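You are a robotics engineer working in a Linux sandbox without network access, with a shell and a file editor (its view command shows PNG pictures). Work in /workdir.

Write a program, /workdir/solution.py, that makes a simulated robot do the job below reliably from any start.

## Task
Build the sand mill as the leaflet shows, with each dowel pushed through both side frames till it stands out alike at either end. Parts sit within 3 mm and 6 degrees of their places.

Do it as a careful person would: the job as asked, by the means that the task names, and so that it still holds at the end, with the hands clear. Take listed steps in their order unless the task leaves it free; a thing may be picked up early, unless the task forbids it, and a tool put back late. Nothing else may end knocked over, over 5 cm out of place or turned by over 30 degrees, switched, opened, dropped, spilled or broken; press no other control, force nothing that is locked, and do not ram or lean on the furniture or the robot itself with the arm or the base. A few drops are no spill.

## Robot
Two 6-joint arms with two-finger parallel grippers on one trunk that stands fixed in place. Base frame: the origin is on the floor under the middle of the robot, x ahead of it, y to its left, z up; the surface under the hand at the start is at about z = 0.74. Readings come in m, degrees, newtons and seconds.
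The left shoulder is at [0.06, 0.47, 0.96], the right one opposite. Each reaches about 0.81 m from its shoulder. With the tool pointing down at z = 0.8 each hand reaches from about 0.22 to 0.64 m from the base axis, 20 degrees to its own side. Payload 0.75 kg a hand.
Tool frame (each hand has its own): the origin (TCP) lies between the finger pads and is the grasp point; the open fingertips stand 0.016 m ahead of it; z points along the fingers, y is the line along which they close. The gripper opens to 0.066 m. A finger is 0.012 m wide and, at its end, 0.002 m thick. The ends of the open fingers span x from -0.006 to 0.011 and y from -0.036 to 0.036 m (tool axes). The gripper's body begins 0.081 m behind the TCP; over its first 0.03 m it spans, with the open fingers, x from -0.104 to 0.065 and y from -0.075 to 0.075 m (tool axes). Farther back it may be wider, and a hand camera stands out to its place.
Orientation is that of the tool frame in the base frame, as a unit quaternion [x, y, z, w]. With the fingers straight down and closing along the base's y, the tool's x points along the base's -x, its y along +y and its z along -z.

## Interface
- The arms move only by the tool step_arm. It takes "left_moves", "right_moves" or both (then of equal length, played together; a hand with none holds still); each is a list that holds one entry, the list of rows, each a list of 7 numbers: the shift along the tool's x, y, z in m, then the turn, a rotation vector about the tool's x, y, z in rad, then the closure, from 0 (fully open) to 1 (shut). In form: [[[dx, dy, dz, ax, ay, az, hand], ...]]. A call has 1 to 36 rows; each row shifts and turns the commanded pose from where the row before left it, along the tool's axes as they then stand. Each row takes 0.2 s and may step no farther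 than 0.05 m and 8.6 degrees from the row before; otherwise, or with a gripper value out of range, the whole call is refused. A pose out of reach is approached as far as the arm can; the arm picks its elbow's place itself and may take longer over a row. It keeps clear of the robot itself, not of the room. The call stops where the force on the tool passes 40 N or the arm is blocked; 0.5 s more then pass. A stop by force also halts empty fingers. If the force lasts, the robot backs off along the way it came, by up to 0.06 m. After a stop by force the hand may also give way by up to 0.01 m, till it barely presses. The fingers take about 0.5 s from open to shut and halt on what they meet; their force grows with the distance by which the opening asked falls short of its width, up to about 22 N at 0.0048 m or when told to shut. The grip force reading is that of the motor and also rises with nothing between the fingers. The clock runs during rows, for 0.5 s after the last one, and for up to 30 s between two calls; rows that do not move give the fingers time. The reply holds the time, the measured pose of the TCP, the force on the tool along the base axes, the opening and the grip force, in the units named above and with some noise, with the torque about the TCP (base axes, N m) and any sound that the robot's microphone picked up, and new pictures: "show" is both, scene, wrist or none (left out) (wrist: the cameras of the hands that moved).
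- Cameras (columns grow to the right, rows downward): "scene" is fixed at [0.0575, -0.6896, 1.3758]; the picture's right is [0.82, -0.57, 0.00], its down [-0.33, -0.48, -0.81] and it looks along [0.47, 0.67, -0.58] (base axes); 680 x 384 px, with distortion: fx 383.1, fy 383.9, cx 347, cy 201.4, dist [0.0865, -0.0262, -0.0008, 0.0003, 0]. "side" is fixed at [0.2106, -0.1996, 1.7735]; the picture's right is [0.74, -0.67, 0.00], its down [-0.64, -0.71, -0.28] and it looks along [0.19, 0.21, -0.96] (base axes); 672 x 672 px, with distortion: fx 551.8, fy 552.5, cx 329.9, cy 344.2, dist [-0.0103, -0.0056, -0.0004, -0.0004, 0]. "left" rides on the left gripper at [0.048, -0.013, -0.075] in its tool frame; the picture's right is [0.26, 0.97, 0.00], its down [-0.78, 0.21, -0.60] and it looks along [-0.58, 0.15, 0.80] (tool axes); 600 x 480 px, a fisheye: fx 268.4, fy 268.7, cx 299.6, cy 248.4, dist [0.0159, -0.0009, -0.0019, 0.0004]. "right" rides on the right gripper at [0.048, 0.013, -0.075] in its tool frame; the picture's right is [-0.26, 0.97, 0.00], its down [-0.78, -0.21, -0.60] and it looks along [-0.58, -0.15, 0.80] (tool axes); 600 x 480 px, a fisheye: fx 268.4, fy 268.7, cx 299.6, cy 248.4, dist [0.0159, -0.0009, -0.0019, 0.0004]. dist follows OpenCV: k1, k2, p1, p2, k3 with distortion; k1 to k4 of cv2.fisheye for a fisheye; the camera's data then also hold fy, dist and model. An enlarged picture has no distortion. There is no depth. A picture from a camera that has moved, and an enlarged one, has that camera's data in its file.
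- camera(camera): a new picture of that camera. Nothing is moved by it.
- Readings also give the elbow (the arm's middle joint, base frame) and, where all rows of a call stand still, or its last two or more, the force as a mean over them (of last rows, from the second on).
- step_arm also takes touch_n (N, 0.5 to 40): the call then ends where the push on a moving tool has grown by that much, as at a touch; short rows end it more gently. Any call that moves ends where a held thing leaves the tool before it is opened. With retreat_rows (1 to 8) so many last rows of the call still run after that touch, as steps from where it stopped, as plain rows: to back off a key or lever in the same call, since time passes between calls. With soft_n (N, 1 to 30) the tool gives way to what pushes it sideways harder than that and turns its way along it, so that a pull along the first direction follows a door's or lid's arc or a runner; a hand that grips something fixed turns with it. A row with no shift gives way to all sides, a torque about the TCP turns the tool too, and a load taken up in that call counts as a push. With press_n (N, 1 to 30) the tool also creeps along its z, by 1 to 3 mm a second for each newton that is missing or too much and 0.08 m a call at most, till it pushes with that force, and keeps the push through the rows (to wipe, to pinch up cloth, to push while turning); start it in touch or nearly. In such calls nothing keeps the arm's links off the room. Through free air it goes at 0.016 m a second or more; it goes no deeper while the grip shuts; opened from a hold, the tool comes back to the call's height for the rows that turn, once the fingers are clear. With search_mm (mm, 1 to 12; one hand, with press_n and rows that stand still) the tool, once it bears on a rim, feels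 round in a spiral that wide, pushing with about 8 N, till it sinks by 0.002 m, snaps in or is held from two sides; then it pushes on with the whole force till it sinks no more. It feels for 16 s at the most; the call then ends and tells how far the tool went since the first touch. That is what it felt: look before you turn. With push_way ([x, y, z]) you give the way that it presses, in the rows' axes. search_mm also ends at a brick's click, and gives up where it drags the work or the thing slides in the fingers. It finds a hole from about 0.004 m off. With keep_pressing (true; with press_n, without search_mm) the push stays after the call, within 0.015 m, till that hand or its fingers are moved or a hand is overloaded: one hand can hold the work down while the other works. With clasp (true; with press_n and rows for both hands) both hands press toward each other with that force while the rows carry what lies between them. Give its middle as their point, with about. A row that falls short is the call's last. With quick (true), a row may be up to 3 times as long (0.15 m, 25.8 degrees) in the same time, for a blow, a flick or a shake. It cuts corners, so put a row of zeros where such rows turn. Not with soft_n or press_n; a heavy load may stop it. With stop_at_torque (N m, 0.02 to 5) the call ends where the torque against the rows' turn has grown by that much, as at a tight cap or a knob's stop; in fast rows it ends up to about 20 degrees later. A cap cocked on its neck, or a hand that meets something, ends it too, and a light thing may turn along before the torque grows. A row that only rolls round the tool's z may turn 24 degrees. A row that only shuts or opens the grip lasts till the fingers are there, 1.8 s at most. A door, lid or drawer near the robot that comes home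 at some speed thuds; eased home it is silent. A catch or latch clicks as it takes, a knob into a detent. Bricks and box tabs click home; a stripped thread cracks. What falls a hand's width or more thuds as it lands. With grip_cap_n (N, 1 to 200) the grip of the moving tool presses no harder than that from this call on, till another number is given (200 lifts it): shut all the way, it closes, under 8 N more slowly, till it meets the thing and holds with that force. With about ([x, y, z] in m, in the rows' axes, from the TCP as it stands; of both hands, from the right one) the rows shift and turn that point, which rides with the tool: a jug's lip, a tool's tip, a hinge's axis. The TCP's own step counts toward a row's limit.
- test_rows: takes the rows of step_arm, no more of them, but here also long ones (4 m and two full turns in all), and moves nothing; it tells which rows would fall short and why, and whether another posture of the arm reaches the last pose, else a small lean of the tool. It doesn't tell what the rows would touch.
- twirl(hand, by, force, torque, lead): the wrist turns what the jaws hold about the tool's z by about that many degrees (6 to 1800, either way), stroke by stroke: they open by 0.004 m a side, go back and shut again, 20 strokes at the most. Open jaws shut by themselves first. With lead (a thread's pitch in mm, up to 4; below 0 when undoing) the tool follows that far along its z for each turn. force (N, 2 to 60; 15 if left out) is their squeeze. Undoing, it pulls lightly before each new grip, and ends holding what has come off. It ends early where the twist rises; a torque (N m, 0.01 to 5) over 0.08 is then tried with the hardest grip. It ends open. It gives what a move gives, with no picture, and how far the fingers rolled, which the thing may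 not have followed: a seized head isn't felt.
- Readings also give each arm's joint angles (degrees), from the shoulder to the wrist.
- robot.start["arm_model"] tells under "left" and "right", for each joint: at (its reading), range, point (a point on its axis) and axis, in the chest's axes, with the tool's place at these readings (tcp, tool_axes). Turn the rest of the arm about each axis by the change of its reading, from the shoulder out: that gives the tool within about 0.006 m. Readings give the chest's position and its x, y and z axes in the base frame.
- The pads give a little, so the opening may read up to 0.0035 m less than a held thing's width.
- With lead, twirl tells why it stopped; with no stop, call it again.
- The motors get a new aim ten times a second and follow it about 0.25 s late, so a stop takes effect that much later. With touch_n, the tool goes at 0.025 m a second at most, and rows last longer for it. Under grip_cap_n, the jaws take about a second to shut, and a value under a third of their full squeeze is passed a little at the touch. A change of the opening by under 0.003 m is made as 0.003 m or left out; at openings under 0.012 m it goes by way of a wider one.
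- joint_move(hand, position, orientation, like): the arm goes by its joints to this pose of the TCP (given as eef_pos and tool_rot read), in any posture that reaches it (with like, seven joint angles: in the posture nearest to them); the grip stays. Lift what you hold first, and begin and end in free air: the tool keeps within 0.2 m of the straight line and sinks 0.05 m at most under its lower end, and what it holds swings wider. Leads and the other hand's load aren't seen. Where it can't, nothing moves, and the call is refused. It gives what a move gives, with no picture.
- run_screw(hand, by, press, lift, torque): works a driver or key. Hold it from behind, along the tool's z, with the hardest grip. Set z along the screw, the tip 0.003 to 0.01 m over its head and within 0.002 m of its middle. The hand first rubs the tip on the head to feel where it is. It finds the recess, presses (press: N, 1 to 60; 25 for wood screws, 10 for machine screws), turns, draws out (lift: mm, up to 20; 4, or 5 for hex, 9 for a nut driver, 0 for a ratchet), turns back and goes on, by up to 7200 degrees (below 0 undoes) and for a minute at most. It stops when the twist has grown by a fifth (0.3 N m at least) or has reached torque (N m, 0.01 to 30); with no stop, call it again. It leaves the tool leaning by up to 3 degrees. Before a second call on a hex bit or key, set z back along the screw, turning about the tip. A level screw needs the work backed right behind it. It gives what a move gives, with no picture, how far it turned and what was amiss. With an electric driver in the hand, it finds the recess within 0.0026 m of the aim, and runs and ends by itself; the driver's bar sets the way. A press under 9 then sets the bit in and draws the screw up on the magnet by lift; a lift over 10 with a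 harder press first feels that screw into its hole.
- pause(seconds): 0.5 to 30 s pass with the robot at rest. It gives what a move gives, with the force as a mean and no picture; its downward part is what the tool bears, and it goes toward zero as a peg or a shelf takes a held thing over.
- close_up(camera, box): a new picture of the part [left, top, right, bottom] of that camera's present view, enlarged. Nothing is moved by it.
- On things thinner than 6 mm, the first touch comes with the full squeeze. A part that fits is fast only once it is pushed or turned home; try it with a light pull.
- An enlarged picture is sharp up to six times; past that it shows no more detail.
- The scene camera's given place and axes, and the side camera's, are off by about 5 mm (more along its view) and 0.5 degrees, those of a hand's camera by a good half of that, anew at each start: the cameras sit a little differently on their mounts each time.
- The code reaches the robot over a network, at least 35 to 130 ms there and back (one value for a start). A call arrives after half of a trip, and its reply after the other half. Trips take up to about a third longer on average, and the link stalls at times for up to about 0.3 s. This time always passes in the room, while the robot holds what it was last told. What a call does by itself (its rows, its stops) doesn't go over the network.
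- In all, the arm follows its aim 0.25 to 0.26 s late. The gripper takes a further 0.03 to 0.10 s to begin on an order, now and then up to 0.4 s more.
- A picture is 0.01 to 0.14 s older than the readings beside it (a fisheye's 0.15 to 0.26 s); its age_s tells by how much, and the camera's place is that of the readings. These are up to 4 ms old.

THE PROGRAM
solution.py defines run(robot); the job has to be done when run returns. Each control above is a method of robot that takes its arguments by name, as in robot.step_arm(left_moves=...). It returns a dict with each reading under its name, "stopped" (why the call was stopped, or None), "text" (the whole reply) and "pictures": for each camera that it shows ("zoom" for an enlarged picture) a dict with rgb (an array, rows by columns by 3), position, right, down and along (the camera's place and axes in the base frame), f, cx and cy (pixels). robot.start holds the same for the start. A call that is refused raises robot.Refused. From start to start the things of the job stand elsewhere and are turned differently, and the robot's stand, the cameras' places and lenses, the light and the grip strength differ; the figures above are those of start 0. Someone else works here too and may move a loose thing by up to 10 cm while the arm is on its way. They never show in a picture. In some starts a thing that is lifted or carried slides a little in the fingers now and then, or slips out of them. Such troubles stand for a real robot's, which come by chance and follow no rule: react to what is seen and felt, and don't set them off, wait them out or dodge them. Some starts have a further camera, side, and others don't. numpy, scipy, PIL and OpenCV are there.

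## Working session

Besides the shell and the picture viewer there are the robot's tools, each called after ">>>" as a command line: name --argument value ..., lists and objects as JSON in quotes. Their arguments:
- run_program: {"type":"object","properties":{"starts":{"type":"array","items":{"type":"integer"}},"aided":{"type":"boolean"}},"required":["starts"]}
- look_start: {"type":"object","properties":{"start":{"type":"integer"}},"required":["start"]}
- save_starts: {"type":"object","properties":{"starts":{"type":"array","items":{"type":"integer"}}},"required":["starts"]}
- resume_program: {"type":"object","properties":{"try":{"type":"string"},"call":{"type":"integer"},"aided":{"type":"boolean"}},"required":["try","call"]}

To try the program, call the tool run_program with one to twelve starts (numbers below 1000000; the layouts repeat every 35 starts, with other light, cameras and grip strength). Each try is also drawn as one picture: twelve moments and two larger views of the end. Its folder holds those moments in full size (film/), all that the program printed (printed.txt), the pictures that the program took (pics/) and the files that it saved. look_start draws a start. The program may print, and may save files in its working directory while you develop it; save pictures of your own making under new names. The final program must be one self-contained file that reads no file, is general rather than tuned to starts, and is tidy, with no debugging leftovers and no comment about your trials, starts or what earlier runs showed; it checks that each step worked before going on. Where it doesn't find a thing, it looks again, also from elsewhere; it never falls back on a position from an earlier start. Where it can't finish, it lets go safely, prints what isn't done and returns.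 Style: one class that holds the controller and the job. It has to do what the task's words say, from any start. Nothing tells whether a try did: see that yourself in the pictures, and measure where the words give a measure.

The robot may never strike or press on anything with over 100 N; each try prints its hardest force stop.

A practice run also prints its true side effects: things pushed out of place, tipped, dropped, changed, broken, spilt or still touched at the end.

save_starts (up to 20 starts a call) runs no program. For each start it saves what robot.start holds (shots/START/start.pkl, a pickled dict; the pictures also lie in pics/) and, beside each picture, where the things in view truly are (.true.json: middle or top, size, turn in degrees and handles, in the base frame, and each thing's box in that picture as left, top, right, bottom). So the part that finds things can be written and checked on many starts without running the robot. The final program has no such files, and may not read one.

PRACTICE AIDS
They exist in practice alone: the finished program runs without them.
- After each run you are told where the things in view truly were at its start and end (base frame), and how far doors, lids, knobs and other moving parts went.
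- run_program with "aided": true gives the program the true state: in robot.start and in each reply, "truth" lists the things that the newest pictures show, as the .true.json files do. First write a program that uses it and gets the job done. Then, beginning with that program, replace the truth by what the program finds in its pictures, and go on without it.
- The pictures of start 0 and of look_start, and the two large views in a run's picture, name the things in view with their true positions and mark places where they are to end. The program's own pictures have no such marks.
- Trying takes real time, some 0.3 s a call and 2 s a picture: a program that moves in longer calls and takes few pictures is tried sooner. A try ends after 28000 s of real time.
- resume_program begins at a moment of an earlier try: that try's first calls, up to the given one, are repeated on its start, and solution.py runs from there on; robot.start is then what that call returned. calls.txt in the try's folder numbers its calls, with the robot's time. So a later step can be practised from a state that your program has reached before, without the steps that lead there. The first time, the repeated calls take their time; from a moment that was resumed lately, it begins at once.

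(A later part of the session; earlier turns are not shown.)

```bash
cd /workdir; cat src/a_head.py src/b_shapes.py
```

```text
"""Builds the sand mill with two arms and their hand cameras.

Pictures are matched against models of the parts. One Kalman filter keeps the poses of all parts
together with the errors of both arms, so that each picture also calibrates the arm that took it.
"""
from functools import partial
from itertools import product

import cv2
import numpy as np
from scipy.sparse.csgraph import dijkstra
from scipy.spatial import ConvexHull
from scipy.spatial.transform import Rotation

cv2.setNumThreads(1)
MM = 1e-3
DEG = np.pi / 180
X, Y, Z = np.eye(3)
TABLE_TOP = 0.74


# ---------------------------------------------------------------- rigid motions
# Poses are 4 x 4 matrices; most of these functions also take stacks of them.

def spin(axis, angle):
    """The turn about axis 0, 1 or 2."""
    turn = np.zeros(np.shape(angle) + (3, 3))
    a, b = (axis + 1) % 3, (axis + 2) % 3
    turn[..., axis, axis] = 1
    turn[..., a, a] = turn[..., b, b] = np.cos(angle)
    turn[..., b, a] = np.sin(angle)
    turn[..., a, b] = -turn[..., b, a]
    return turn


def pose(place=(0, 0, 0), turn=np.eye(3)):
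    T = np.zeros(np.broadcast_shapes(np.shape(place)[:-1], turn.shape[:-2]) + (4, 4))
    T[..., :3, :3], T[..., :3, 3], T[..., 3, 3] = turn, place, 1
    return T


def shift(x=0, y=0, z=0):
    """A pure shift, given in millimetres."""
    return pose(np.stack(np.broadcast_arrays(x, y, z), -1) * MM)


def about(axis, degrees):
    return pose(turn=spin(axis, np.asarray(degrees) * DEG))


def inv(T):
    back = np.swapaxes(T[..., :3, :3], -1, -2)
    return pose(-(back @ T[..., :3, 3:])[..., 0], back)


def apply(T, points):
    moved = np.asarray(points) @ np.swapaxes(T[..., :3, :3], -1, -2)
    return moved + (T[..., :3, 3] if np.ndim(points) == 1 else T[..., None, :3, 3])


def exp(step):
    """The pose of a six-vector of shift and rotation vector."""
    return pose(step[..., :3], Rotation.from_rotvec(step[..., 3:]).as_matrix())


def log(T):
    return np.concatenate([T[..., :3, 3], Rotation.from_matrix(T[..., :3, :3]).as_rotvec()], -1)


def adjoint(T):
    """Maps a small motion given in T's own axes to the axes that T is given in."""
    A = np.zeros((6, 6))
    A[:3, :3] = A[3:, 3:] = T[:3, :3]
    A[:3, 3:] = np.cross(T[:3, 3], T[:3, :3].T).T
    return A


def norm(v):
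    return np.sqrt(np.einsum("...i,...i", v, v))


def unit(v):
    return v / np.maximum(norm(v), 1e-12)[..., None]


def nearest(turns, T):
    """The one of these turns that is most like the pose's."""
    return turns[np.einsum("kij,ij->k", turns[:, :3, :3], T[:3, :3]).argmax()]


def spread(mm, degrees):
    """A six-by-six covariance from deviations of place and turn (one value or three each)."""
    return np.diag(np.r_[np.broadcast_to(mm, 3) * MM, np.broadcast_to(degrees, 3) * DEG] ** 2)


# ---------------------------------------------------------------- shapes of the parts
# Drawn in millimetres. A shape has samples of its edges (place, direction, and for each of the
# two faces that meet there its normal, width and material), cones for outlines that depend on
# the view, and convex solids for hiding and for clearance.

TABLE, TEAL, WOOD, BROWN, BLUE, YELLOW, RED, ORANGE, GREEN, WHITE, BEECH, END_GRAIN = range(12)
UPRIGHT = about(0, 90)


def edge_rows(points, along, face_a, face_b):
    columns = [points, along]
    for normal, width, material in (face_a, face_b):
        columns += [normal, [width], [material]]
    return np.hstack([np.broadcast_to(c, (len(points), np.shape(c)[-1])) for c in columns])


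def straight_edge(a, b, face_a, face_b, gap=3.0):
    a, b = np.array(a, float), np.array(b, float)
    count = max(1, round(np.linalg.norm(b - a) / gap))
    share = (np.arange(count)[:, None] + 1) / (count + 1)
    return edge_rows(a + share * (b - a), unit(b - a), face_a, face_b)


def round_edge(centre, radius, face_a, face_b, count=24):
    """A circle about z; each face's normal is given as (outward, upward)."""
    angle = (np.arange(count) + 0.5) * 2 * np.pi / count
    out = np.c_[np.cos(angle), np.sin(angle), 0 * angle]
    faces = [(unit(out * n[0] + Z * n[1]), w, m) for n, w, m in (face_a, face_b)]
    return edge_rows(centre + radius * out, np.cross(Z, out), *faces)


def cut_edges(path, levels, depth, face, side, width=10, gap=3.0):
    """Edges of a flat part along a path that has the material on its left; levels: (z, facing)."""
    rows = []
    for a, b in zip(path, path[1:]):
        out = unit(np.array([b[1] - a[1], a[0] - b[0], 0.0]))
        for z, facing in levels:
            rows.append(straight_edge((*a, z), (*b, z), (Z * facing, width, face), (out, depth, side), gap))
    return rows


def outline(x0, x1, y0, y1, radius=0):
    if not radius:
        return [(x0, y0), (x1, y0), (x1, y1), (x0, y1), (x0, y0)]
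    corners = [(x1 - radius, y0 + radius), (x1 - radius, y1 - radius),
               (x0 + radius, y1 - radius), (x0 + radius, y0 + radius)]
    path = [(x + radius * np.cos(a), y + radius * np.sin(a))
            for k, (x, y) in enumerate(corners) for a in (90 * k + np.arange(-90, 1, 30)) * DEG]
    return path + path[:1]


def window(x0, x1, y0, y1):
    return outline(x0, x1, y0, y1)[::-1]


def block(x0, x1, y0, y1, z0, z1):
    return np.array([(x, y, z) for x in (x0, x1) for y in (y0, y1) for z in (z0, z1)], float)


def turned(*profile, sides=12):
    return np.array([(r * np.cos(a), r * np.sin(a), z)
                     for r, z in profile for a in np.arange(sides) * 2 * np.pi / sides])


def solid(corners):
    """A convex body in metres, as its corners, its planes and a ball around it."""
    planes = np.unique(ConvexHull(corners).equations.round(7), axis=0)
    middle = (corners.min(0) + corners.max(0)) / 2
    return {"corners": corners, "planes": planes, "middle": middle,
            "radius": np.linalg.norm(corners - middle, axis=1).max()}


def shape(rows, solids, cones=(), stand=np.eye(4), bulk=None, rounded=False):
    """Bulk is what others have to keep clear of: one box or cylinder around each of these bodies."""
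    edges = np.vstack(rows) if rows else np.zeros((0, 16))
    for first in (0, 3, 6, 11):
        edges[:, first:first + 3] = edges[:, first:first + 3] @ stand[:3, :3].T
    edges[:, [0, 1, 2, 9, 14]] *= MM
    middles, sizes, points = [], [], []
    for corners in bulk or solids:
        middle, half = (corners.max(0) + corners.min(0)) / 2, np.ptp(corners, axis=0) / 2
        grid = np.stack(np.meshgrid(*[np.linspace(-1, 1, 2 + int(h / 11)) for h in half]), -1).reshape(-1, 3)
        grid = grid[np.abs(grid).max(1) == 1]
        if rounded:
            grid[:, :2] = unit(grid[:, :2]) * np.abs(grid[:, :2]).max(1, keepdims=True)
        middles.append(middle)
        sizes.append([*half, half[0] * rounded])
        points.append(middle + grid * half)
    return {"edges": edges, "cones": cones, "turned": rounded, "stand": stand,
            "solids": [solid(apply(stand, s) * MM) for s in solids],
            "boxes": stand @ pose(np.array(middles) * MM), "sizes": np.array(sizes) * MM,
            "points": apply(stand, np.vstack(points) * MM)}


def base_shape():
    rim = outline(-102, 102, -56, 56, 10)
    rows = cut_edges(rim, [(0, 1)], 18, TEAL, BROWN, gap=5) + cut_edges(rim, [(-18, -1)], 18, WOOD, BROWN, gap=10)
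    rows += cut_edges(window(-54.6, 54.6, -19.6, 19.6), [(0, 1)], 12, TEAL, BROWN, gap=4)
    for x in (-74, 74):
        for y in (-25, 25):
            rows += cut_edges(window(x - 12.15, x + 12.15, y - 3.15, y + 3.15), [(0, 1)], 6, TEAL, BROWN)
    walls = [(-100, 100, 19.6, 55), (-100, 100, -55, -19.6), (54.6, 101, -50, 50), (-101, -54.6, -50, 50)]
    return shape(rows, [block(*w, -18, 0) for w in walls] + [block(-55, 55, -20, 20, -18, -12)])


def tray_shape():
    rim = outline(-54, 54, -19, 19)
    rows = cut_edges(rim, [(26.5, 1)], 26, WHITE, WHITE, width=2.5) + cut_edges(rim, [(1, -1)], 26, WHITE, WHITE, gap=6)
    rows += cut_edges(window(-51.4, 51.4, -16.4, 16.4), [(26.5, 1)], 24, WHITE, WHITE, width=2.5, gap=5)
    rows += [straight_edge((x, y, 0), (x, y, 27), (X * np.sign(x), 30, WHITE), (Y * np.sign(y), 30, WHITE))
             for x, y in rim[:4]]
    walls = [(-54, 54, 16.5, 19), (-54, 54, -19, -16.5), (51.5, 54, -19, 19), (-54, -51.5, -19, 19)]
    return shape(rows, [block(*w, 0, 27) for w in walls] + [block(-54, 54, -19, 19, 0, 2.5)])


def frame_shape():
    paths = [[(-86, 161), (-86, 140), (-90, 140), (-90, 0), (-86, 0), (-86, -6)],
             [(-62, -6), (-62, 0), (62, 0), (62, -6)],
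             [(86, -6), (86, 0), (90, 0), (90, 140), (86, 140), (86, 161)],
             [(62, 161), (62, 140), (58, 140), (58, 66), (-2, 66), (-2, 106), (-58, 106),
              (-58, 140), (-62, 140), (-62, 161)],
             window(-58, 58, 16, 36), window(-58, -14, 48, 76)]
    rows = [r for path in paths for r in cut_edges(path, [(3, 1), (-3, -1)], 6, WOOD, BROWN, gap=4)]
    solids = [block(-58, 58, 0, 16, -3, 3), block(-58, 58, 36, 48, -3, 3), block(-14, 58, 48, 66, -3, 3),
              block(-14, -2, 66, 76, -3, 3), block(-58, -2, 76, 106, -3, 3)]
    for x, height in HOLES.values():
        rows += [round_edge((x, height, 3 * s), 5.15, ((0, s), 6, WOOD), ((-1, 0), 6, BROWN), 16) for s in (1, -1)]
    for x in (-74, 74):
        solids += [block(x - 16, x + 16, 0, 140, -3, 3),
                   np.vstack([block(x - 12, x + 12, -6, 161, -3, 3), block(x - 9, x + 9, -11, 167, -1, 1)])]
        for end, up in ((167.2, 1), (-11.5, -1)):
            rows += [straight_edge((x - 9, end, s), (x + 9, end, s), (unit(Z * 3 * s + Y * up), 6, WOOD),
                                   (Y * up, 2, WOOD)) for s in (1, -1)]
    return shape(rows, solids, stand=UPRIGHT)


def deck_shape():
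    pad = outline(54, 94, -36, 36, 5)
    half = [(54, -27)] + pad[12:16] + pad[:12] + [(54, 27), (-54, 27)]
    rows = []
    for s in (1, -1):
        path = [(s * x, s * y) for x, y in half]
        rows += cut_edges(path, [(6, 1)], 6, BLUE, BROWN, gap=4) + cut_edges(path, [(0, -1)], 6, WOOD, BROWN, gap=8)
        for y in (-25, 25):
            rows += cut_edges(window(74 * s - 12.2, 74 * s + 12.2, y - 3.2, y + 3.2), [(6, 1)], 6, BLUE, BROWN, 7)
    rows.append(round_edge((-14, 0, 6), 17.2, ((0, 1), 9, BLUE), ((-1, 0), 6, BROWN), 32))
    pieces = [(-55, 55, 17, 27), (-55, 55, -27, -17), (-55, -29, -17, 17), (1, 55, -17, 17), (55, 93, -35, 35), (-93, -55, -35, 35)]
    return shape(rows, [block(*piece, 0, 6) for piece in pieces])


def turned_shape(profile, rims, material, solids, stand=np.eye(4), rows=(), bulk=None):
    """A part turned about z. The profile (radius, height) runs up its outside and down its inside."""
    materials = np.broadcast_to(material, len(profile) - 1)
    faces = [((z1 - z0, r0 - r1), np.hypot(r1 - r0, z1 - z0) + 8 * (r0 != r1 and z0 != z1), m)
             for (r0, z0), (r1, z1), m in zip(profile, profile[1:], materials)]
    rows = list(rows) + [round_edge((0, 0, profile[k][1]), profile[k][0], faces[k - 1], faces[k],
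                                    max(20, int(1.6 * profile[k][0]))) for k in rims]
    cones = [(*a, *b, m) for a, b, m in zip(profile, profile[1:], materials) if b[1] > a[1] + 2]
    return shape(rows, solids, cones, stand, bulk, rounded=True)


def dowel_shape():
    profile = [(0, -48), (3.4, -48), (5, -45.4), (5, 45.4), (3.4, 48), (0, 48)]
    materials = [END_GRAIN, END_GRAIN, BEECH, END_GRAIN, END_GRAIN]
    return turned_shape(profile, (1, 2, 3, 4), materials, [turned(*profile[1:5], sides=8)], UPRIGHT)


def hopper_shape():
    profile = [(0, 0), (16, 0), (17, 2), (17, 12), (20, 12), (27, 28), (27, 44), (24, 44), (24, 28)]
    return turned_shape(profile, (1, 6, 7), ORANGE, [turned(*profile[1:4]), turned(*profile[4:7], sides=16)])


def sieve_shape():
    profile = [(0, 0), (22.1, 0), (23.7, 2.5), (23.7, 7), (27, 7), (27, 21), (24, 21), (24, 9)]
    return turned_shape(profile, (1, 4, 5, 6), GREEN, [turned(*profile[1:4]), turned(*profile[4:6], sides=16)])


def wheel_shape(colour):
    """Eight paddles on a hub. The clear discs beside them hardly show in a picture."""
    rows, hub = [], turned((10, -20), (10, 20), sides=8)
    solids = [hub]
    for k in range(8):
        out, across = spin(2, 45 * k * DEG)[:, :2].T
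        for s in (1, -1):
            flank, tip = (across * s, 15, colour), (out, 2, colour)
            inner, outer = 13 * out + 1.1 * s * across, 27.7 * out + 1.1 * s * across
            rows.append(straight_edge(outer - 17 * Z, outer + 17 * Z, flank, tip, 4))
            rows += [straight_edge(inner + 17 * e * Z, outer + 17 * e * Z, flank, (e * Z, 2, colour), 4) for e in (1, -1)]
        solids.append(block(0, 27.7, -1.1, 1.1, -17, 17) @ spin(2, 45 * k * DEG).T)
    profile = [(5.5, -18), (7, -20), (10, -20), (10, 20), (7, 20), (5.5, 18)]
    wheel = turned_shape(profile, (1, 2, 3, 4), colour, solids, UPRIGHT, rows, [hub, turned((28, -19), (28, 19))])
    return dict(wheel, pane=np.array([17, 2, 28]) * MM)


def board_shape(length, width, thick, radius, height):
    rim = outline(-length / 2, length / 2, -width / 2, width / 2, radius)
    rows = cut_edges(rim, [(thick, 1), (0, -1)], thick, WOOD, BROWN, gap=6)
    return shape(rows, [block(1 - length / 2, length / 2 - 1, 1 - width / 2, width / 2 - 1, 0, thick)],
                 bulk=[block(-length / 2, length / 2, -width / 2, width / 2, 0, height)])


def rest_shape():
    """The dowels' rest: a board between two notched rails."""
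    rails = [(-90, 90, 25, 31), (-90, 90, -31, -25)]
    return shape([], [block(-88, 88, -25, 25, 0, 4)] + [block(*rail, 0, 9) for rail in rails],
                 bulk=[block(-88, 88, -25, 25, 0, 4)] + [block(*rail, 0, 16) for rail in rails])


def leaflet_shape():
    rows = cut_edges(outline(0, 350, -206.5, 206.5), [(0, 1)], 1, WHITE, WHITE, width=20, gap=12)
    return shape(rows, [block(0, 350, -206, 206, -30, 0)], stand=about(1, -43))


WHEELS = ("yellow", "red")
HOLES = {"low axle": (24, 54), "high axle": (-26, 94), "low pin": (74, 151.8), "high pin": (-74, 151.8)}
SHAPES = {"base": base_shape(), "tray": tray_shape(), "frame": frame_shape(), "deck": deck_shape(),
          "dowel": dowel_shape(), "hopper": hopper_shape(), "sieve": sieve_shape(),
          "yellow": wheel_shape(YELLOW), "red": wheel_shape(RED), "rack": board_shape(196, 96, 18, 8, 18),
          "cradle": board_shape(160, 60, 4, 5, 10), "rest": rest_shape(), "leaflet": leaflet_shape(),
          "prop": shape([], [block(-60, 60, -25, 25, 0, 11)])}
```

```bash
cd /workdir; cat src/i_job.py
```

```text
    # ------------------------------------------------------------ the job

    def across_frames(self, x, z):
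        """The pose midway between the frames at a place of their outline, its y leading through both."""
        a, b = (apply(self.place(name), np.array([x, 0, z]) * MM) for name in self.frames)
        base = self.place("base")[:3, :3]
        y = unit(a - b) * np.sign((a - b) @ base[:, 1])
        ahead = unit(np.cross(y, base[:, 2]))
        return pose((a + b) / 2, np.column_stack([ahead, y, np.cross(ahead, y)]))

    def turn_costs(self, hand, goal, away):
        """The turns that leave the held part as it is, and how hard it is to set it in each."""
        name = self.held(hand)
        turns, short = symmetries(self.kind[name], 5), shift(y=-SHORT * (name in self.dowels))
        cost = self.efforts(hand, goal @ turns @ short @ inv(self.local[name]), self.opening[hand] + 1, 0,
                            self.obstacles(but=[name]), away)
        if np.isinf(cost.min()):
            self.hold[hand] = None
            raise Setback(f"the {name} lies badly in the fingers")
        order = np.argsort(cost)[:np.isfinite(cost).sum()]
        return turns[order], cost[order]

    def offset(self, name, goal, way):
        """How far the part's leading end is beside its line into the goal, and how far it has to go."""
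        points = SHAPES[self.kind[name]]["points"]
        ahead = points @ goal[:3, :3].T @ way
        points = points[ahead > ahead.max() - 13 * MM]
        rest = apply(goal, points) - apply(self.place(name), points)
        return norm(rest - np.outer(rest @ way, way)).max() / MM, (rest @ way).max() / MM

    def bring(self, hand, goal):
        """The pose of the tool at which the held part is at the goal."""
        return goal @ inv(self.local[self.held(hand)])

    def jostled(self, mm=0.7, lean=0.3):
        """Allows for the mill having given way to a touch: it slides, and its frames lean in their slots."""
        self.loosen("base", spread((mm, mm, 0.05), (0.03, 0.03, 0.4 * mm)))
        together, coupled = np.zeros(len(self.cover)), self.parent["deck"] == "base"
        for name in self.kind:
            if self.parent[name] == "base" and name != "tray":
                motion = np.r_[0, 0, 0, X] if name in self.frames else np.r_[-Y * self.local[name][2, 3], 0, 0, 0]
                together[self.block[name]] = own = adjoint(inv(self.local[name])) @ motion * lean * DEG
                self.loosen(name, spread(0.1, 0.05) + np.outer(own, own) * (0.02 if coupled else 0.5))
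        self.cover += np.outer(together, together)

    def line_up(self, hand, goal, way, distance, mates, mouth=None):
        """Brings the held part in line with the goal, that many millimetres before it, as both cameras see it."""
        name = self.held(hand)
        for _ in range(4):
            self.line(hand, self.bring(hand, pose(-distance * MM * way) @ goal()), 0.3)
            self.loosen(name, self.slip(name, 0.5, 1))
            before = self.offset(name, goal(), way)[0]
            if not any([self.look(eye, *mates, name, at=mouth)[-1] for eye in (OTHER[hand], hand)]):
                raise Setback(f"the {name} has slipped", name)
            say('   lined up',before,self.offset(name, goal(), way))
            if self.offset(name, goal(), way)[0] < 1.5:
                return

    def advance(self, hand, goal, depth, way=-Z):
        """Moves the held part that way to the goal; False if it is stopped. Around the mouth, which lies so many
        millimetres before the goal, it goes in small steps, and it enters only in line."""
        name, stalls, waits = self.held(hand), 0, 0
        aside, left = self.offset(name, goal(), way)
        least = left
        while left > 1.2 and stalls < 3:
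            wait = depth - 1 < left < depth + 6 and aside > 1.0 and waits < 6
            step = max(0, left - 14, min(left - 3, depth + 3) if left > depth - 4 else 0)
            to_go = max(left, depth + 2) if wait else step - 2 * stalls
            self.line(hand, self.bring(hand, pose(-to_go * MM * way) @ goal()), 0.12, to_go > depth - 2 and not stalls)
            aside, left = self.offset(name, goal(), way)
            waits, stalls, least = waits + wait, 0 if wait or least - left > 1 else stalls + 1, min(least, left)
            say('   advance %.1f -> %.1f aside %.1f'%(to_go,left,aside),self.reply[hand+'_ft_force'])
        return left < 3

    def enter(self, hand, goal, mates):
        """Brings the held dowel's tip into the hole of the nearer frame."""
        name, way = self.held(hand), goal()[:3, 1]
        for _ in range(5):
            self.line_up(hand, goal, way, 81, mates, apply(goal(), -0.028 * Y))
            self.advance(hand, lambda: goal() @ shift(y=-70.5), 5.5, way)
            self.jostled(0.7, 1.2)
            self.loosen(name, self.slip(name, 0.5, 2))
            for eye in (OTHER[hand], hand):
                self.look(eye, *mates, name)
            say('   ENTERED',self.offset(name, goal(), way))
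            if self.offset(name, goal(), way)[1] < 73.5:
                return
        raise Setback(f"the {name} doesn't find its hole")

    def near_lean(self, way):
        """How many degrees the frame that a push that way meets first leans with it."""
        near = min(self.frames, key=lambda name: self.place(name)[:3, 3] @ way)
        return self.lean(near) * np.sign(way @ self.place("base")[:3, 1])

    def back_up(self, hand, goal, reach, centre):
        """Holds a wheel firm with its hub against the nearer frame, that many millimetres off the middle: leaning
        with the push, the frame would clamp the dowel. It is centred a little high, since the frames lift easily."""
        wheel, way = self.held(hand), goal[:3, 1]
        for _ in range(3):
            rest = (goal - self.place(wheel))[:3, 3] + 0.6 * MM * Z
            aside = (rest - rest @ way * way) * centre
            along = (self.place("base") - self.place(wheel))[:3, 3] @ way - reach * MM
            tool = pose(aside + along * way) @ self.place(hand)
            if norm(aside) < 0.9 * MM and abs(along) < 0.8 * MM:
                break
            self.line(hand, tool, 0.12, False)
        self.stand_firm(hand, tool)
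        say('   backed',reach,np.round((inv(goal)@self.place(wheel))[:3,3]/MM,1))

    def feed(self, hand, goal, mates, end):
        """Pushes the held dowel on, a little at a time, till it has `end` millimetres to go. The hand only leads
        the dowel's rear end. Where it gets no farther, it circles as it goes, and so does a wheel in the other hand."""
        name, other, way = self.held(hand), OTHER[hand], goal()[:3, 1]
        wheel, turn = self.held(other), (inv(goal()) @ self.place(hand))[:3, :3]

        def to_go():
            return (goal() - self.place(name))[:3, 3] @ way / MM

        stalls, sag, reach = 0, np.zeros(3), HUB_REACH
        while to_go() > end:
            if stalls > 7:
                raise Setback(f"the {name} doesn't go through")
            before, radius = to_go(), (0, 1.2, 1.8, 2.4)[stalls % 4]
            hold = shift(y=-40) @ pose(turn=turn) @ pose(-apply(self.local[name], -0.04 * Y))
            if stalls:
                self.line(hand, goal() @ shift(y=-max(self.near_lean(way), 0) - 1 - to_go()) @ pose(-sag) @ hold, 0.12, False)
            if wheel:
                reach = np.clip(reach + 0.5 * (self.near_lean(way) + 0.5), 1.5, 5)
                self.back_up(other, goal(), reach, before > 60 or stalls > 0)
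            for _ in range(3):
                if to_go() < end - 1:
                    break
                if radius:
                    share = np.linspace(0, 1, 9)[1:]
                    x, z = radius * np.array([np.sin(7 * share), np.cos(7 * share)])
                    paths = {hand: goal() @ shift(x, 4 * share - to_go(), z) @ pose(-sag) @ hold}
                    if wheel and stalls > 1:
                        paths[other] = shift(z=2 * x * (1 - share)) @ self.place(other)
                    self.play(paths)
                else:
                    self.line(hand, goal() @ shift(y=3.5 - to_go()) @ pose(-sag) @ hold, 0.12, False)
                    rear = apply(inv(goal()) @ self.place(name), -0.04 * Y)
                    sag = np.clip(sag + 0.3 * rear * [1, 0, 1], -2 * MM, 2 * MM)
                say('   feed r%.1f'%radius,mmdeg(inv(goal())@self.place(name)@shift(y=-40))+[0,40,0,0,0,0],self.reply[hand+'_ft_force'],self.reply[other+'_ft_force'])
            self.jostled(0.7, 1.2)
            self.loosen(name, self.slip(name, 0.5, 2))
            for eye in (other, hand):
                self.look(eye, *mates, name)
            say('   FED',mmdeg(inv(goal())@self.place(name)),wheel and np.round((inv(goal())@self.place(wheel))[:3,3]/MM,1),'lean %.1f'%self.near_lean(way),[round(self.lean(f),1) for f in self.frames],'base',mmdeg(self.place('base'))[[0,1,5]])
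            stalls = stalls + 1 if to_go() > before - 3 else 0
            if to_go() < 58:
                self.fitted.update(dict.fromkeys(filter(None, (wheel, name)), goal))

    def seat(self, name, target, depth, mates, parent, force=4):
        """Sets a part straight down into its place, which it enters by that many millimetres."""
        away = (depth + 20) * MM * Z
        hand = self.fetch(name, self.worth(name, target()[None], away))
        turn = self.turn_costs(hand, target(), away)[0][0]
        tools = self.bring(hand, shift(z=[0, depth + 20]) @ target() @ turn)
        self.clear_for(hand, tools, None)
        self.go(hand, self.joints(hand, tools[1]))
        self.check_hold(hand)
        self.watch(OTHER[hand], apply(target(), SHAPES[self.kind[name]]["points"].mean(0) / 2), [name, *mates],
                   hand_shapes(hand, tools[0], self.opening[hand] + SLACK))
        if self.look(OTHER[hand], *mates, name, close=True)[0] is False:
            raise Setback(f"the {mates[0]} isn't where it was", mates[0])
        for _ in range(3):
            self.line_up(hand, lambda: target() @ turn, -Z, depth + 6, mates)
            if self.advance(hand, lambda: target() @ turn, depth):
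                self.press(hand, -force * Z)
            self.jostled()
            self.loosen(name, self.slip(name, 2, 1.5))
            for eye in (hand, OTHER[hand]):
                self.look(eye, *mates, name)
            if self.offset(name, target() @ turn, -Z)[1] < 3:
                break
            self.line(hand, shift(z=8) @ self.place(hand), 0.15, False)
        else:
            self.hold[hand] = None
            raise Setback(f"the {name} didn't go in")
        self.let_go(hand, parent, steady=target() @ turn if name in self.frames else None)
        self.fitted[name] = target
        self.jostled(0.7, 1.5)
        self.look(OTHER[hand], *mates, name, close=True)
        self.settle(name)

    def first_hold(self, name, target, away, hands):
        value = self.worth(name, target @ shift(y=[-SHORT, SHORT] if name in self.dowels else [0]), away, hands)
        return {hand: np.where(np.arange(len(value[hand])) == 0, value[hand], np.inf) for hand in HANDS}

    def axle(self, dowel, hole, wheel):
        """Holds a wheel between the frames and pushes a dowel through all three."""
        def target():
            return self.across_frames(*HOLES[hole])

        holder, pusher, along = self.holder, OTHER[self.holder], 0.1 * target()[:3, 1]
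        self.review()
        self.clear_site()
        if not self.at_hand(wheel, holder):
            self.put_aside(wheel, holder)
        self.fetch(dowel, self.first_hold(dowel, target(), along, [pusher]))
        self.fetch(wheel, self.first_hold(wheel, target(), 0.06 * Z, [holder]))
        rolls, roll_costs = self.turn_costs(pusher, target(), along)
        pushing = self.joints(pusher, self.bring(pusher, target() @ rolls @ shift(y=-30)))
        best = (np.inf,)
        for turn, cost in zip(*self.turn_costs(holder, target(), 0.06 * Z)):
            shapes = [s for tool in self.bring(holder, shift(z=[0, 40]) @ target() @ turn) for s in hand_shapes(holder, tool, 52)]
            gap = self.gaps(pusher, pushing, boxes_of(shapes), 11)
            total = cost + roll_costs + 3 * np.maximum(1 - gap / 0.04, 0) ** 2
            if total.min() < best[0]:
                best = (total.min(), turn, rolls[total.argmin()], gap[total.argmin()])
        _, turn, roll, gap = best
        say('   pair',best[0],gap)
        self.go(pusher, self.joints(pusher, self.bring(pusher, target() @ roll @ shift(y=-110))))
        self.check_hold(pusher)
        self.go(holder, self.joints(holder, self.bring(holder, self.across_frames(0, 165) @ turn)))
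        self.check_hold(holder)
        self.look(holder, "base", *self.frames)
        way = (target() @ roll)[:3, 1]

        def waiting():
            return pose(-MM * way) @ target() @ turn

        self.line_up(holder, waiting, -Z, 62, self.frames)
        self.advance(holder, lambda: shift(z=26) @ waiting(), 14)
        self.line(pusher, self.bring(pusher, target() @ roll @ shift(y=-88)), 0.3)
        self.loosen(wheel, self.slip(wheel, 1, 2))
        for eye in (pusher, holder):
            self.look(eye, *self.frames, wheel, at=self.place(wheel)[:3, 3])
        if not self.advance(holder, waiting, 40):
            raise Setback(f"the {wheel} wheel didn't go in")
        for _ in range(2):
            self.loosen(wheel, self.slip(wheel, 0.2, 1))
            self.look(holder, *self.frames, wheel)
            self.back_up(holder, target() @ roll, HUB_REACH, True)
        say('   HOLDER gap',self.gaps(holder,self.q[holder],self.obstacles(but=[wheel]),self.opening[holder])/MM,'tool',mmdeg(inv(target())@self.place(holder)@shift(3.5,0,16)@about(0,180)),'lean',[round(self.lean(f),1) for f in self.frames])
        self.limit_grip(pusher, 4)
        self.enter(pusher, lambda: target() @ roll, self.frames)
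        self.feed(pusher, lambda: target() @ roll, ["base", *self.frames], 27)
        self.let_go(holder, "base", 110)
        self.loosen(wheel, spread((1, 2, 1), (1, 15, 1)))
        self.brace(holder, way, dowel, self.sweep(pusher, way, 40))
        self.push_home(pusher, target, roll, ["base", *self.frames])
        self.settle()

    def sweep(self, hand, way, length):
        """The room that a hand needs to go on that way for so many millimetres."""
        return [shape for share in (0.5, 1)
                for shape in hand_shapes(hand, pose(share * length * MM * way) @ self.place(hand), 24)]

    def push_home(self, hand, target, roll, mates):
        """Pushes a dowel on till its tip is through the far frame, and the rest of the way with the fingertips."""
        name = self.held(hand)
        self.feed(hand, lambda: target() @ roll, mates, 14)
        status(self)
        self.let_go(hand, "base", 25)
        self.limit_grip(hand, 200)
        self.jostled(0.7, 1)
        self.loosen(name, spread((0.3, 1.5, 0.3), 0.5))
        self.nudge(name, [hand], braced=True)

    def resume(self, dowel):
        """Takes hold again of a dowel that is only part of the way in, and pushes it home."""
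        target = self.fitted[dowel]
        turns = symmetries("dowel", 5)
        turns = turns[turns[:, 1, 1] * self.off_centre(dowel) < 0]
        way, tools = (target() @ turns[0])[:3, 1], target() @ turns @ PUSHING
        costs = {hand: self.efforts(hand, tools, 10, 0, self.obstacles(but=[dowel]), abs(self.off_centre(dowel)) * MM * way)
                 for hand in HANDS}
        hand = min(HANDS, key=lambda h: costs[h].min())
        if np.isinf(costs[hand].min()):
            raise Setback(f"the end of the {dowel} is out of reach")
        roll = turns[costs[hand].argmin()]
        turn = nearest(symmetries("dowel", 5), inv(self.place(dowel)) @ target() @ roll)
        self.grip(hand, dowel, 0, turn @ HOLDS["dowel"]["tool"][0])
        self.brace(OTHER[hand], way, dowel, self.sweep(hand, way, abs(self.off_centre(dowel))))
        self.push_home(hand, target, roll, ["base", *self.frames])

    def lean(self, frame):
        return (inv(self.place("base")) @ self.place(frame))[1, 2] / DEG

    def off_centre(self, dowel):
        return (inv(self.fitted[dowel]()) @ self.place(dowel))[1, 3] / MM

    def vagueness(self, name):
        """How far, in millimetres, a fitted part's ends may be from where they are thought to be in the mill."""
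        kind = self.kind[name]
        scale = np.repeat([1, norm(SHAPES[kind]["points"]).max()], 3)
        if HOLDS[kind]["axis"] is not None:
            scale[3 + HOLDS[kind]["axis"]] = 0
        return np.sqrt((np.diag(self.doubt(name, "base")) * scale ** 2).max()) / MM

    def examine(self, *names):
        """Measures fitted parts against the base, from new places as long as one of them is in doubt."""
        for hand in HANDS:
            self.look(hand, "base", *names)
        for hand in HANDS * 2 + (None,):
            vague = [name for name in names if self.vagueness(name) > 0.8]
            say('   vague',[(n,round(self.vagueness(n),2)) for n in names])
            if not vague:
                return
            if hand is None:
                raise Setback(f"the {vague[0]} isn't where it was put", vague[0])
            self.watch(hand, apply(self.place(vague[0]), SHAPES[self.kind[vague[0]]]["points"]).mean(0), ["base", *vague])
            self.look(hand, "base", *names, close=True)

    def brace_plan(self, hand, way, watched=None, keep_clear=()):
        """The cost, the tool's pose on the base, and the opening with which a hand would brace the mill."""
        base = self.place("base")
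        tools, openings, cost = BRACES["deck" in self.fitted]
        tools = about(2, 180 * (way @ base[:3, 1] < 0)) @ tools
        beside = self.beside(way) @ base @ tools
        cost = self.efforts(hand, beside, openings - SLACK, cost, self.obstacles(more=keep_clear), 0 * Z)
        cost += 0.3 * np.nan_to_num(np.abs(self.joints(hand, beside) - self.q[hand]).max(1))
        for k in np.flatnonzero(np.isfinite(cost)) if watched else ():
            gap = self.gaps(hand, self.joints(hand, beside[k]), boxes_of(keep_clear), openings[k])
            cost[k] += 4 * max(1 - gap / 0.04, 0) ** 2 - 0.4 * self.insight(hand, beside[k], watched)
        return cost.min(), tools[cost.argmin()], openings[cost.argmin()]

    def beside(self, way):
        """The shift that takes bracing fingers clear of frames which lean that way."""
        lean = max(self.lean(name) * np.sign(way @ self.place("base")[:3, 1]) for name in self.frames)
        return pose((5 * MM + 0.16 * DEG * (lean if "deck" in self.fitted else max(lean, 0))) * way)

    def brace(self, hand, way, watched=None, keep_clear=()):
        """Stands the frames upright and holds them against a push that way: leaning, they would clamp a dowel."""
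        cost, tool, opening = self.brace_plan(hand, way, watched, keep_clear)
        if np.isinf(cost):
            raise Setback(f"the {hand} hand can't steady the frames")
        mates = [name for name in ("base", *self.frames, "deck") if name in self.fitted or name == "base"]
        if not watched:
            self.clear_for(hand, self.place("base") @ tool @ shift(z=[0, -45]), opening)
        self.set_opening(hand, opening)
        self.go(hand, self.joints(hand, self.beside(way) @ self.place("base") @ tool @ shift(z=-45)), not watched)
        self.look(hand, *mates)
        for back in (18, 0):
            self.line(hand, self.beside(way) @ self.place("base") @ tool @ shift(z=-back), 0.3)
        self.line(hand, self.place("base") @ tool, 0.1, False)
        self.stand_firm(hand, self.place("base") @ tool)
        self.jostled(0.4, 2.5)
        for name in self.frames:
            if self.lean(name) * way @ self.place("base")[:3, 1] > 0:
                self.learn(self.rates(name, "base")[3:4], np.eye(1) / DEG ** 2, np.array([self.lean(name) / DEG]))
        self.look(hand, *mates)
        say('   braced',mmdeg(inv(self.place("base") @ tool)@self.place(hand)),'lean',[round(self.lean(f),1) for f in self.frames])

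    def unbrace(self, hand, way):
        self.line(hand, pose(4 * MM * way) @ self.place(hand) @ shift(z=-3), 0.15)
        self.draw_back(hand, 45)
        self.jostled(0.3, 1.5)

    def nudge(self, dowel, hands=HANDS, braced=False):
        """Pushes a dowel by its end, with shut fingertips, till it stands out alike. Gripped, it would bind."""
        target, sign = self.fitted[dowel], -np.sign(self.off_centre(dowel))
        way, turns = sign * target()[:3, 1], symmetries("dowel", 5)
        tips = (turns[turns[:, 1, 1] * sign > 0, None] @ FINGERTIPS).reshape(-1, 4, 4)

        def tool(to_go, tip):
            return pose(-to_go * MM * way) @ target() @ tip

        def left():
            return -sign * self.off_centre(dowel)

        costs = {hand: self.efforts(hand, tool(0, tips), -SLACK, 0, self.obstacles(but=[dowel]), (left() + 15) * MM * way)
                 + np.nan_to_num(np.abs(self.joints(hand, tool(0, tips)) - self.q[hand]).max(1)) * (4 if braced else 0.3)
                 for hand in hands}
        hand = min(hands, key=lambda h: costs[h].min())
        if np.isinf(costs[hand].min()):
            raise Setback(f"the end of the {dowel} is out of reach")
        tip, mates = tips[costs[hand].argmin()], ["base", *self.frames, dowel]
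        self.set_opening(hand, 0)
        self.go(hand, self.joints(hand, tool(left() + 15, tip)), not braced)
        if not braced:
            self.brace(OTHER[hand], way, dowel, self.sweep(hand, way, left() + 15))
        for eye in (OTHER[hand], hand):
            self.look(eye, *mates, at=apply(self.place(dowel), np.zeros(3)) if eye != hand else None)
        self.trim(hand, tool(left() + 4, tip), 1.0)
        for _ in range(10):
            say('   nudge left',left(),mmdeg(inv(tool(left(),tip))@self.place(hand)),'lean',[round(self.lean(f),1) for f in self.frames],self.reply[hand+'_ft_force'])
            if left() < 0.7:
                break
            self.line(hand, tool(max(left() - 8, 0.25 * left() - 0.5), tip), 0.1, False)
            pushed = max((self.place(hand) - tool(left(), tip))[:3, 3] @ way, 0)
            self.local[dowel] = inv(self.place("base")) @ pose(pushed * way) @ self.place(dowel)
            self.jostled(0.4, 0.7)
            self.loosen(dowel, spread((0.2, 1, 0.2), 0.2))
            for eye in (OTHER[hand], hand):
                self.look(eye, *mates)
        self.line(hand, tool(20, tip), 0.3)
        self.unbrace(OTHER[hand], way)

    def settle(self, *more):
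        """Sees to it that the frames stand upright and the dowels stand out alike, and checks that the other
        parts sit in their places."""
        dowels = [name for name in self.dowels if name in self.fitted]
        names = [name for name in self.fitted if name in (*self.frames, *dowels, "deck", *more)]
        for _ in range(8):
            self.examine(*names)
            status(self)
            lean = max(map(self.lean, self.frames), key=abs) if {*NAMES["frame"]} <= {*names} else 0
            worst = max(dowels, key=lambda name: abs(self.off_centre(name)), default=None)
            if worst and abs(self.off_centre(worst)) > 18:
                self.resume(worst)
            elif abs(lean) > 1.3:
                way = np.sign(lean) * self.place("base")[:3, 1]
                hand = min(HANDS, key=lambda h: self.brace_plan(h, way)[0])
                self.brace(hand, way)
                self.unbrace(hand, way)
            elif worst and abs(self.off_centre(worst)) > 1.7:
                self.nudge(worst)
            else:
                break
        else:
            raise Setback("the mill doesn't come straight")
        for name in more:
            off = inv(self.fitted[name]()) @ self.place(name)
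            if name not in WHEELS and (norm(off[:3, 3]) > 2.8 * MM or off[2, 2] < np.cos(5 * DEG)):
                del self.fitted[name]
                raise Setback(f"the {name} doesn't sit in its place")

    def pin(self, dowel, hole):
        """Pushes a dowel through the tabs above the deck."""
        def target():
            return self.across_frames(*HOLES[hole])

        self.clear_site()
        _, hand, way, _ = self.push_plan(self.place("base"), hole, HANDS, self.obstacles(but=[dowel]))
        if hand is None:
            raise Setback(f"there is no room to push the {dowel} in")
        self.fetch(dowel, self.first_hold(dowel, target(), 0.1 * way, [hand]))
        rolls, costs = self.turn_costs(hand, target(), 0.1 * way)
        roll = rolls[np.argmin(costs + 10 * ((target() @ rolls)[:, :3, 1] @ way < 0))]
        tools = self.bring(hand, target() @ roll @ shift(y=[0, -50, -100]))
        self.clear_for(hand, tools, None)
        self.go(hand, self.joints(hand, tools[2]))
        self.check_hold(hand)
        way = (target() @ roll)[:3, 1]
        self.brace(OTHER[hand], way, "deck", self.sweep(hand, way, 100))
        self.limit_grip(hand, 4)
        self.enter(hand, lambda: target() @ roll, ["deck", *self.frames])
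        self.push_home(hand, target, roll, ["base", "deck", *self.frames])
        self.settle()
```

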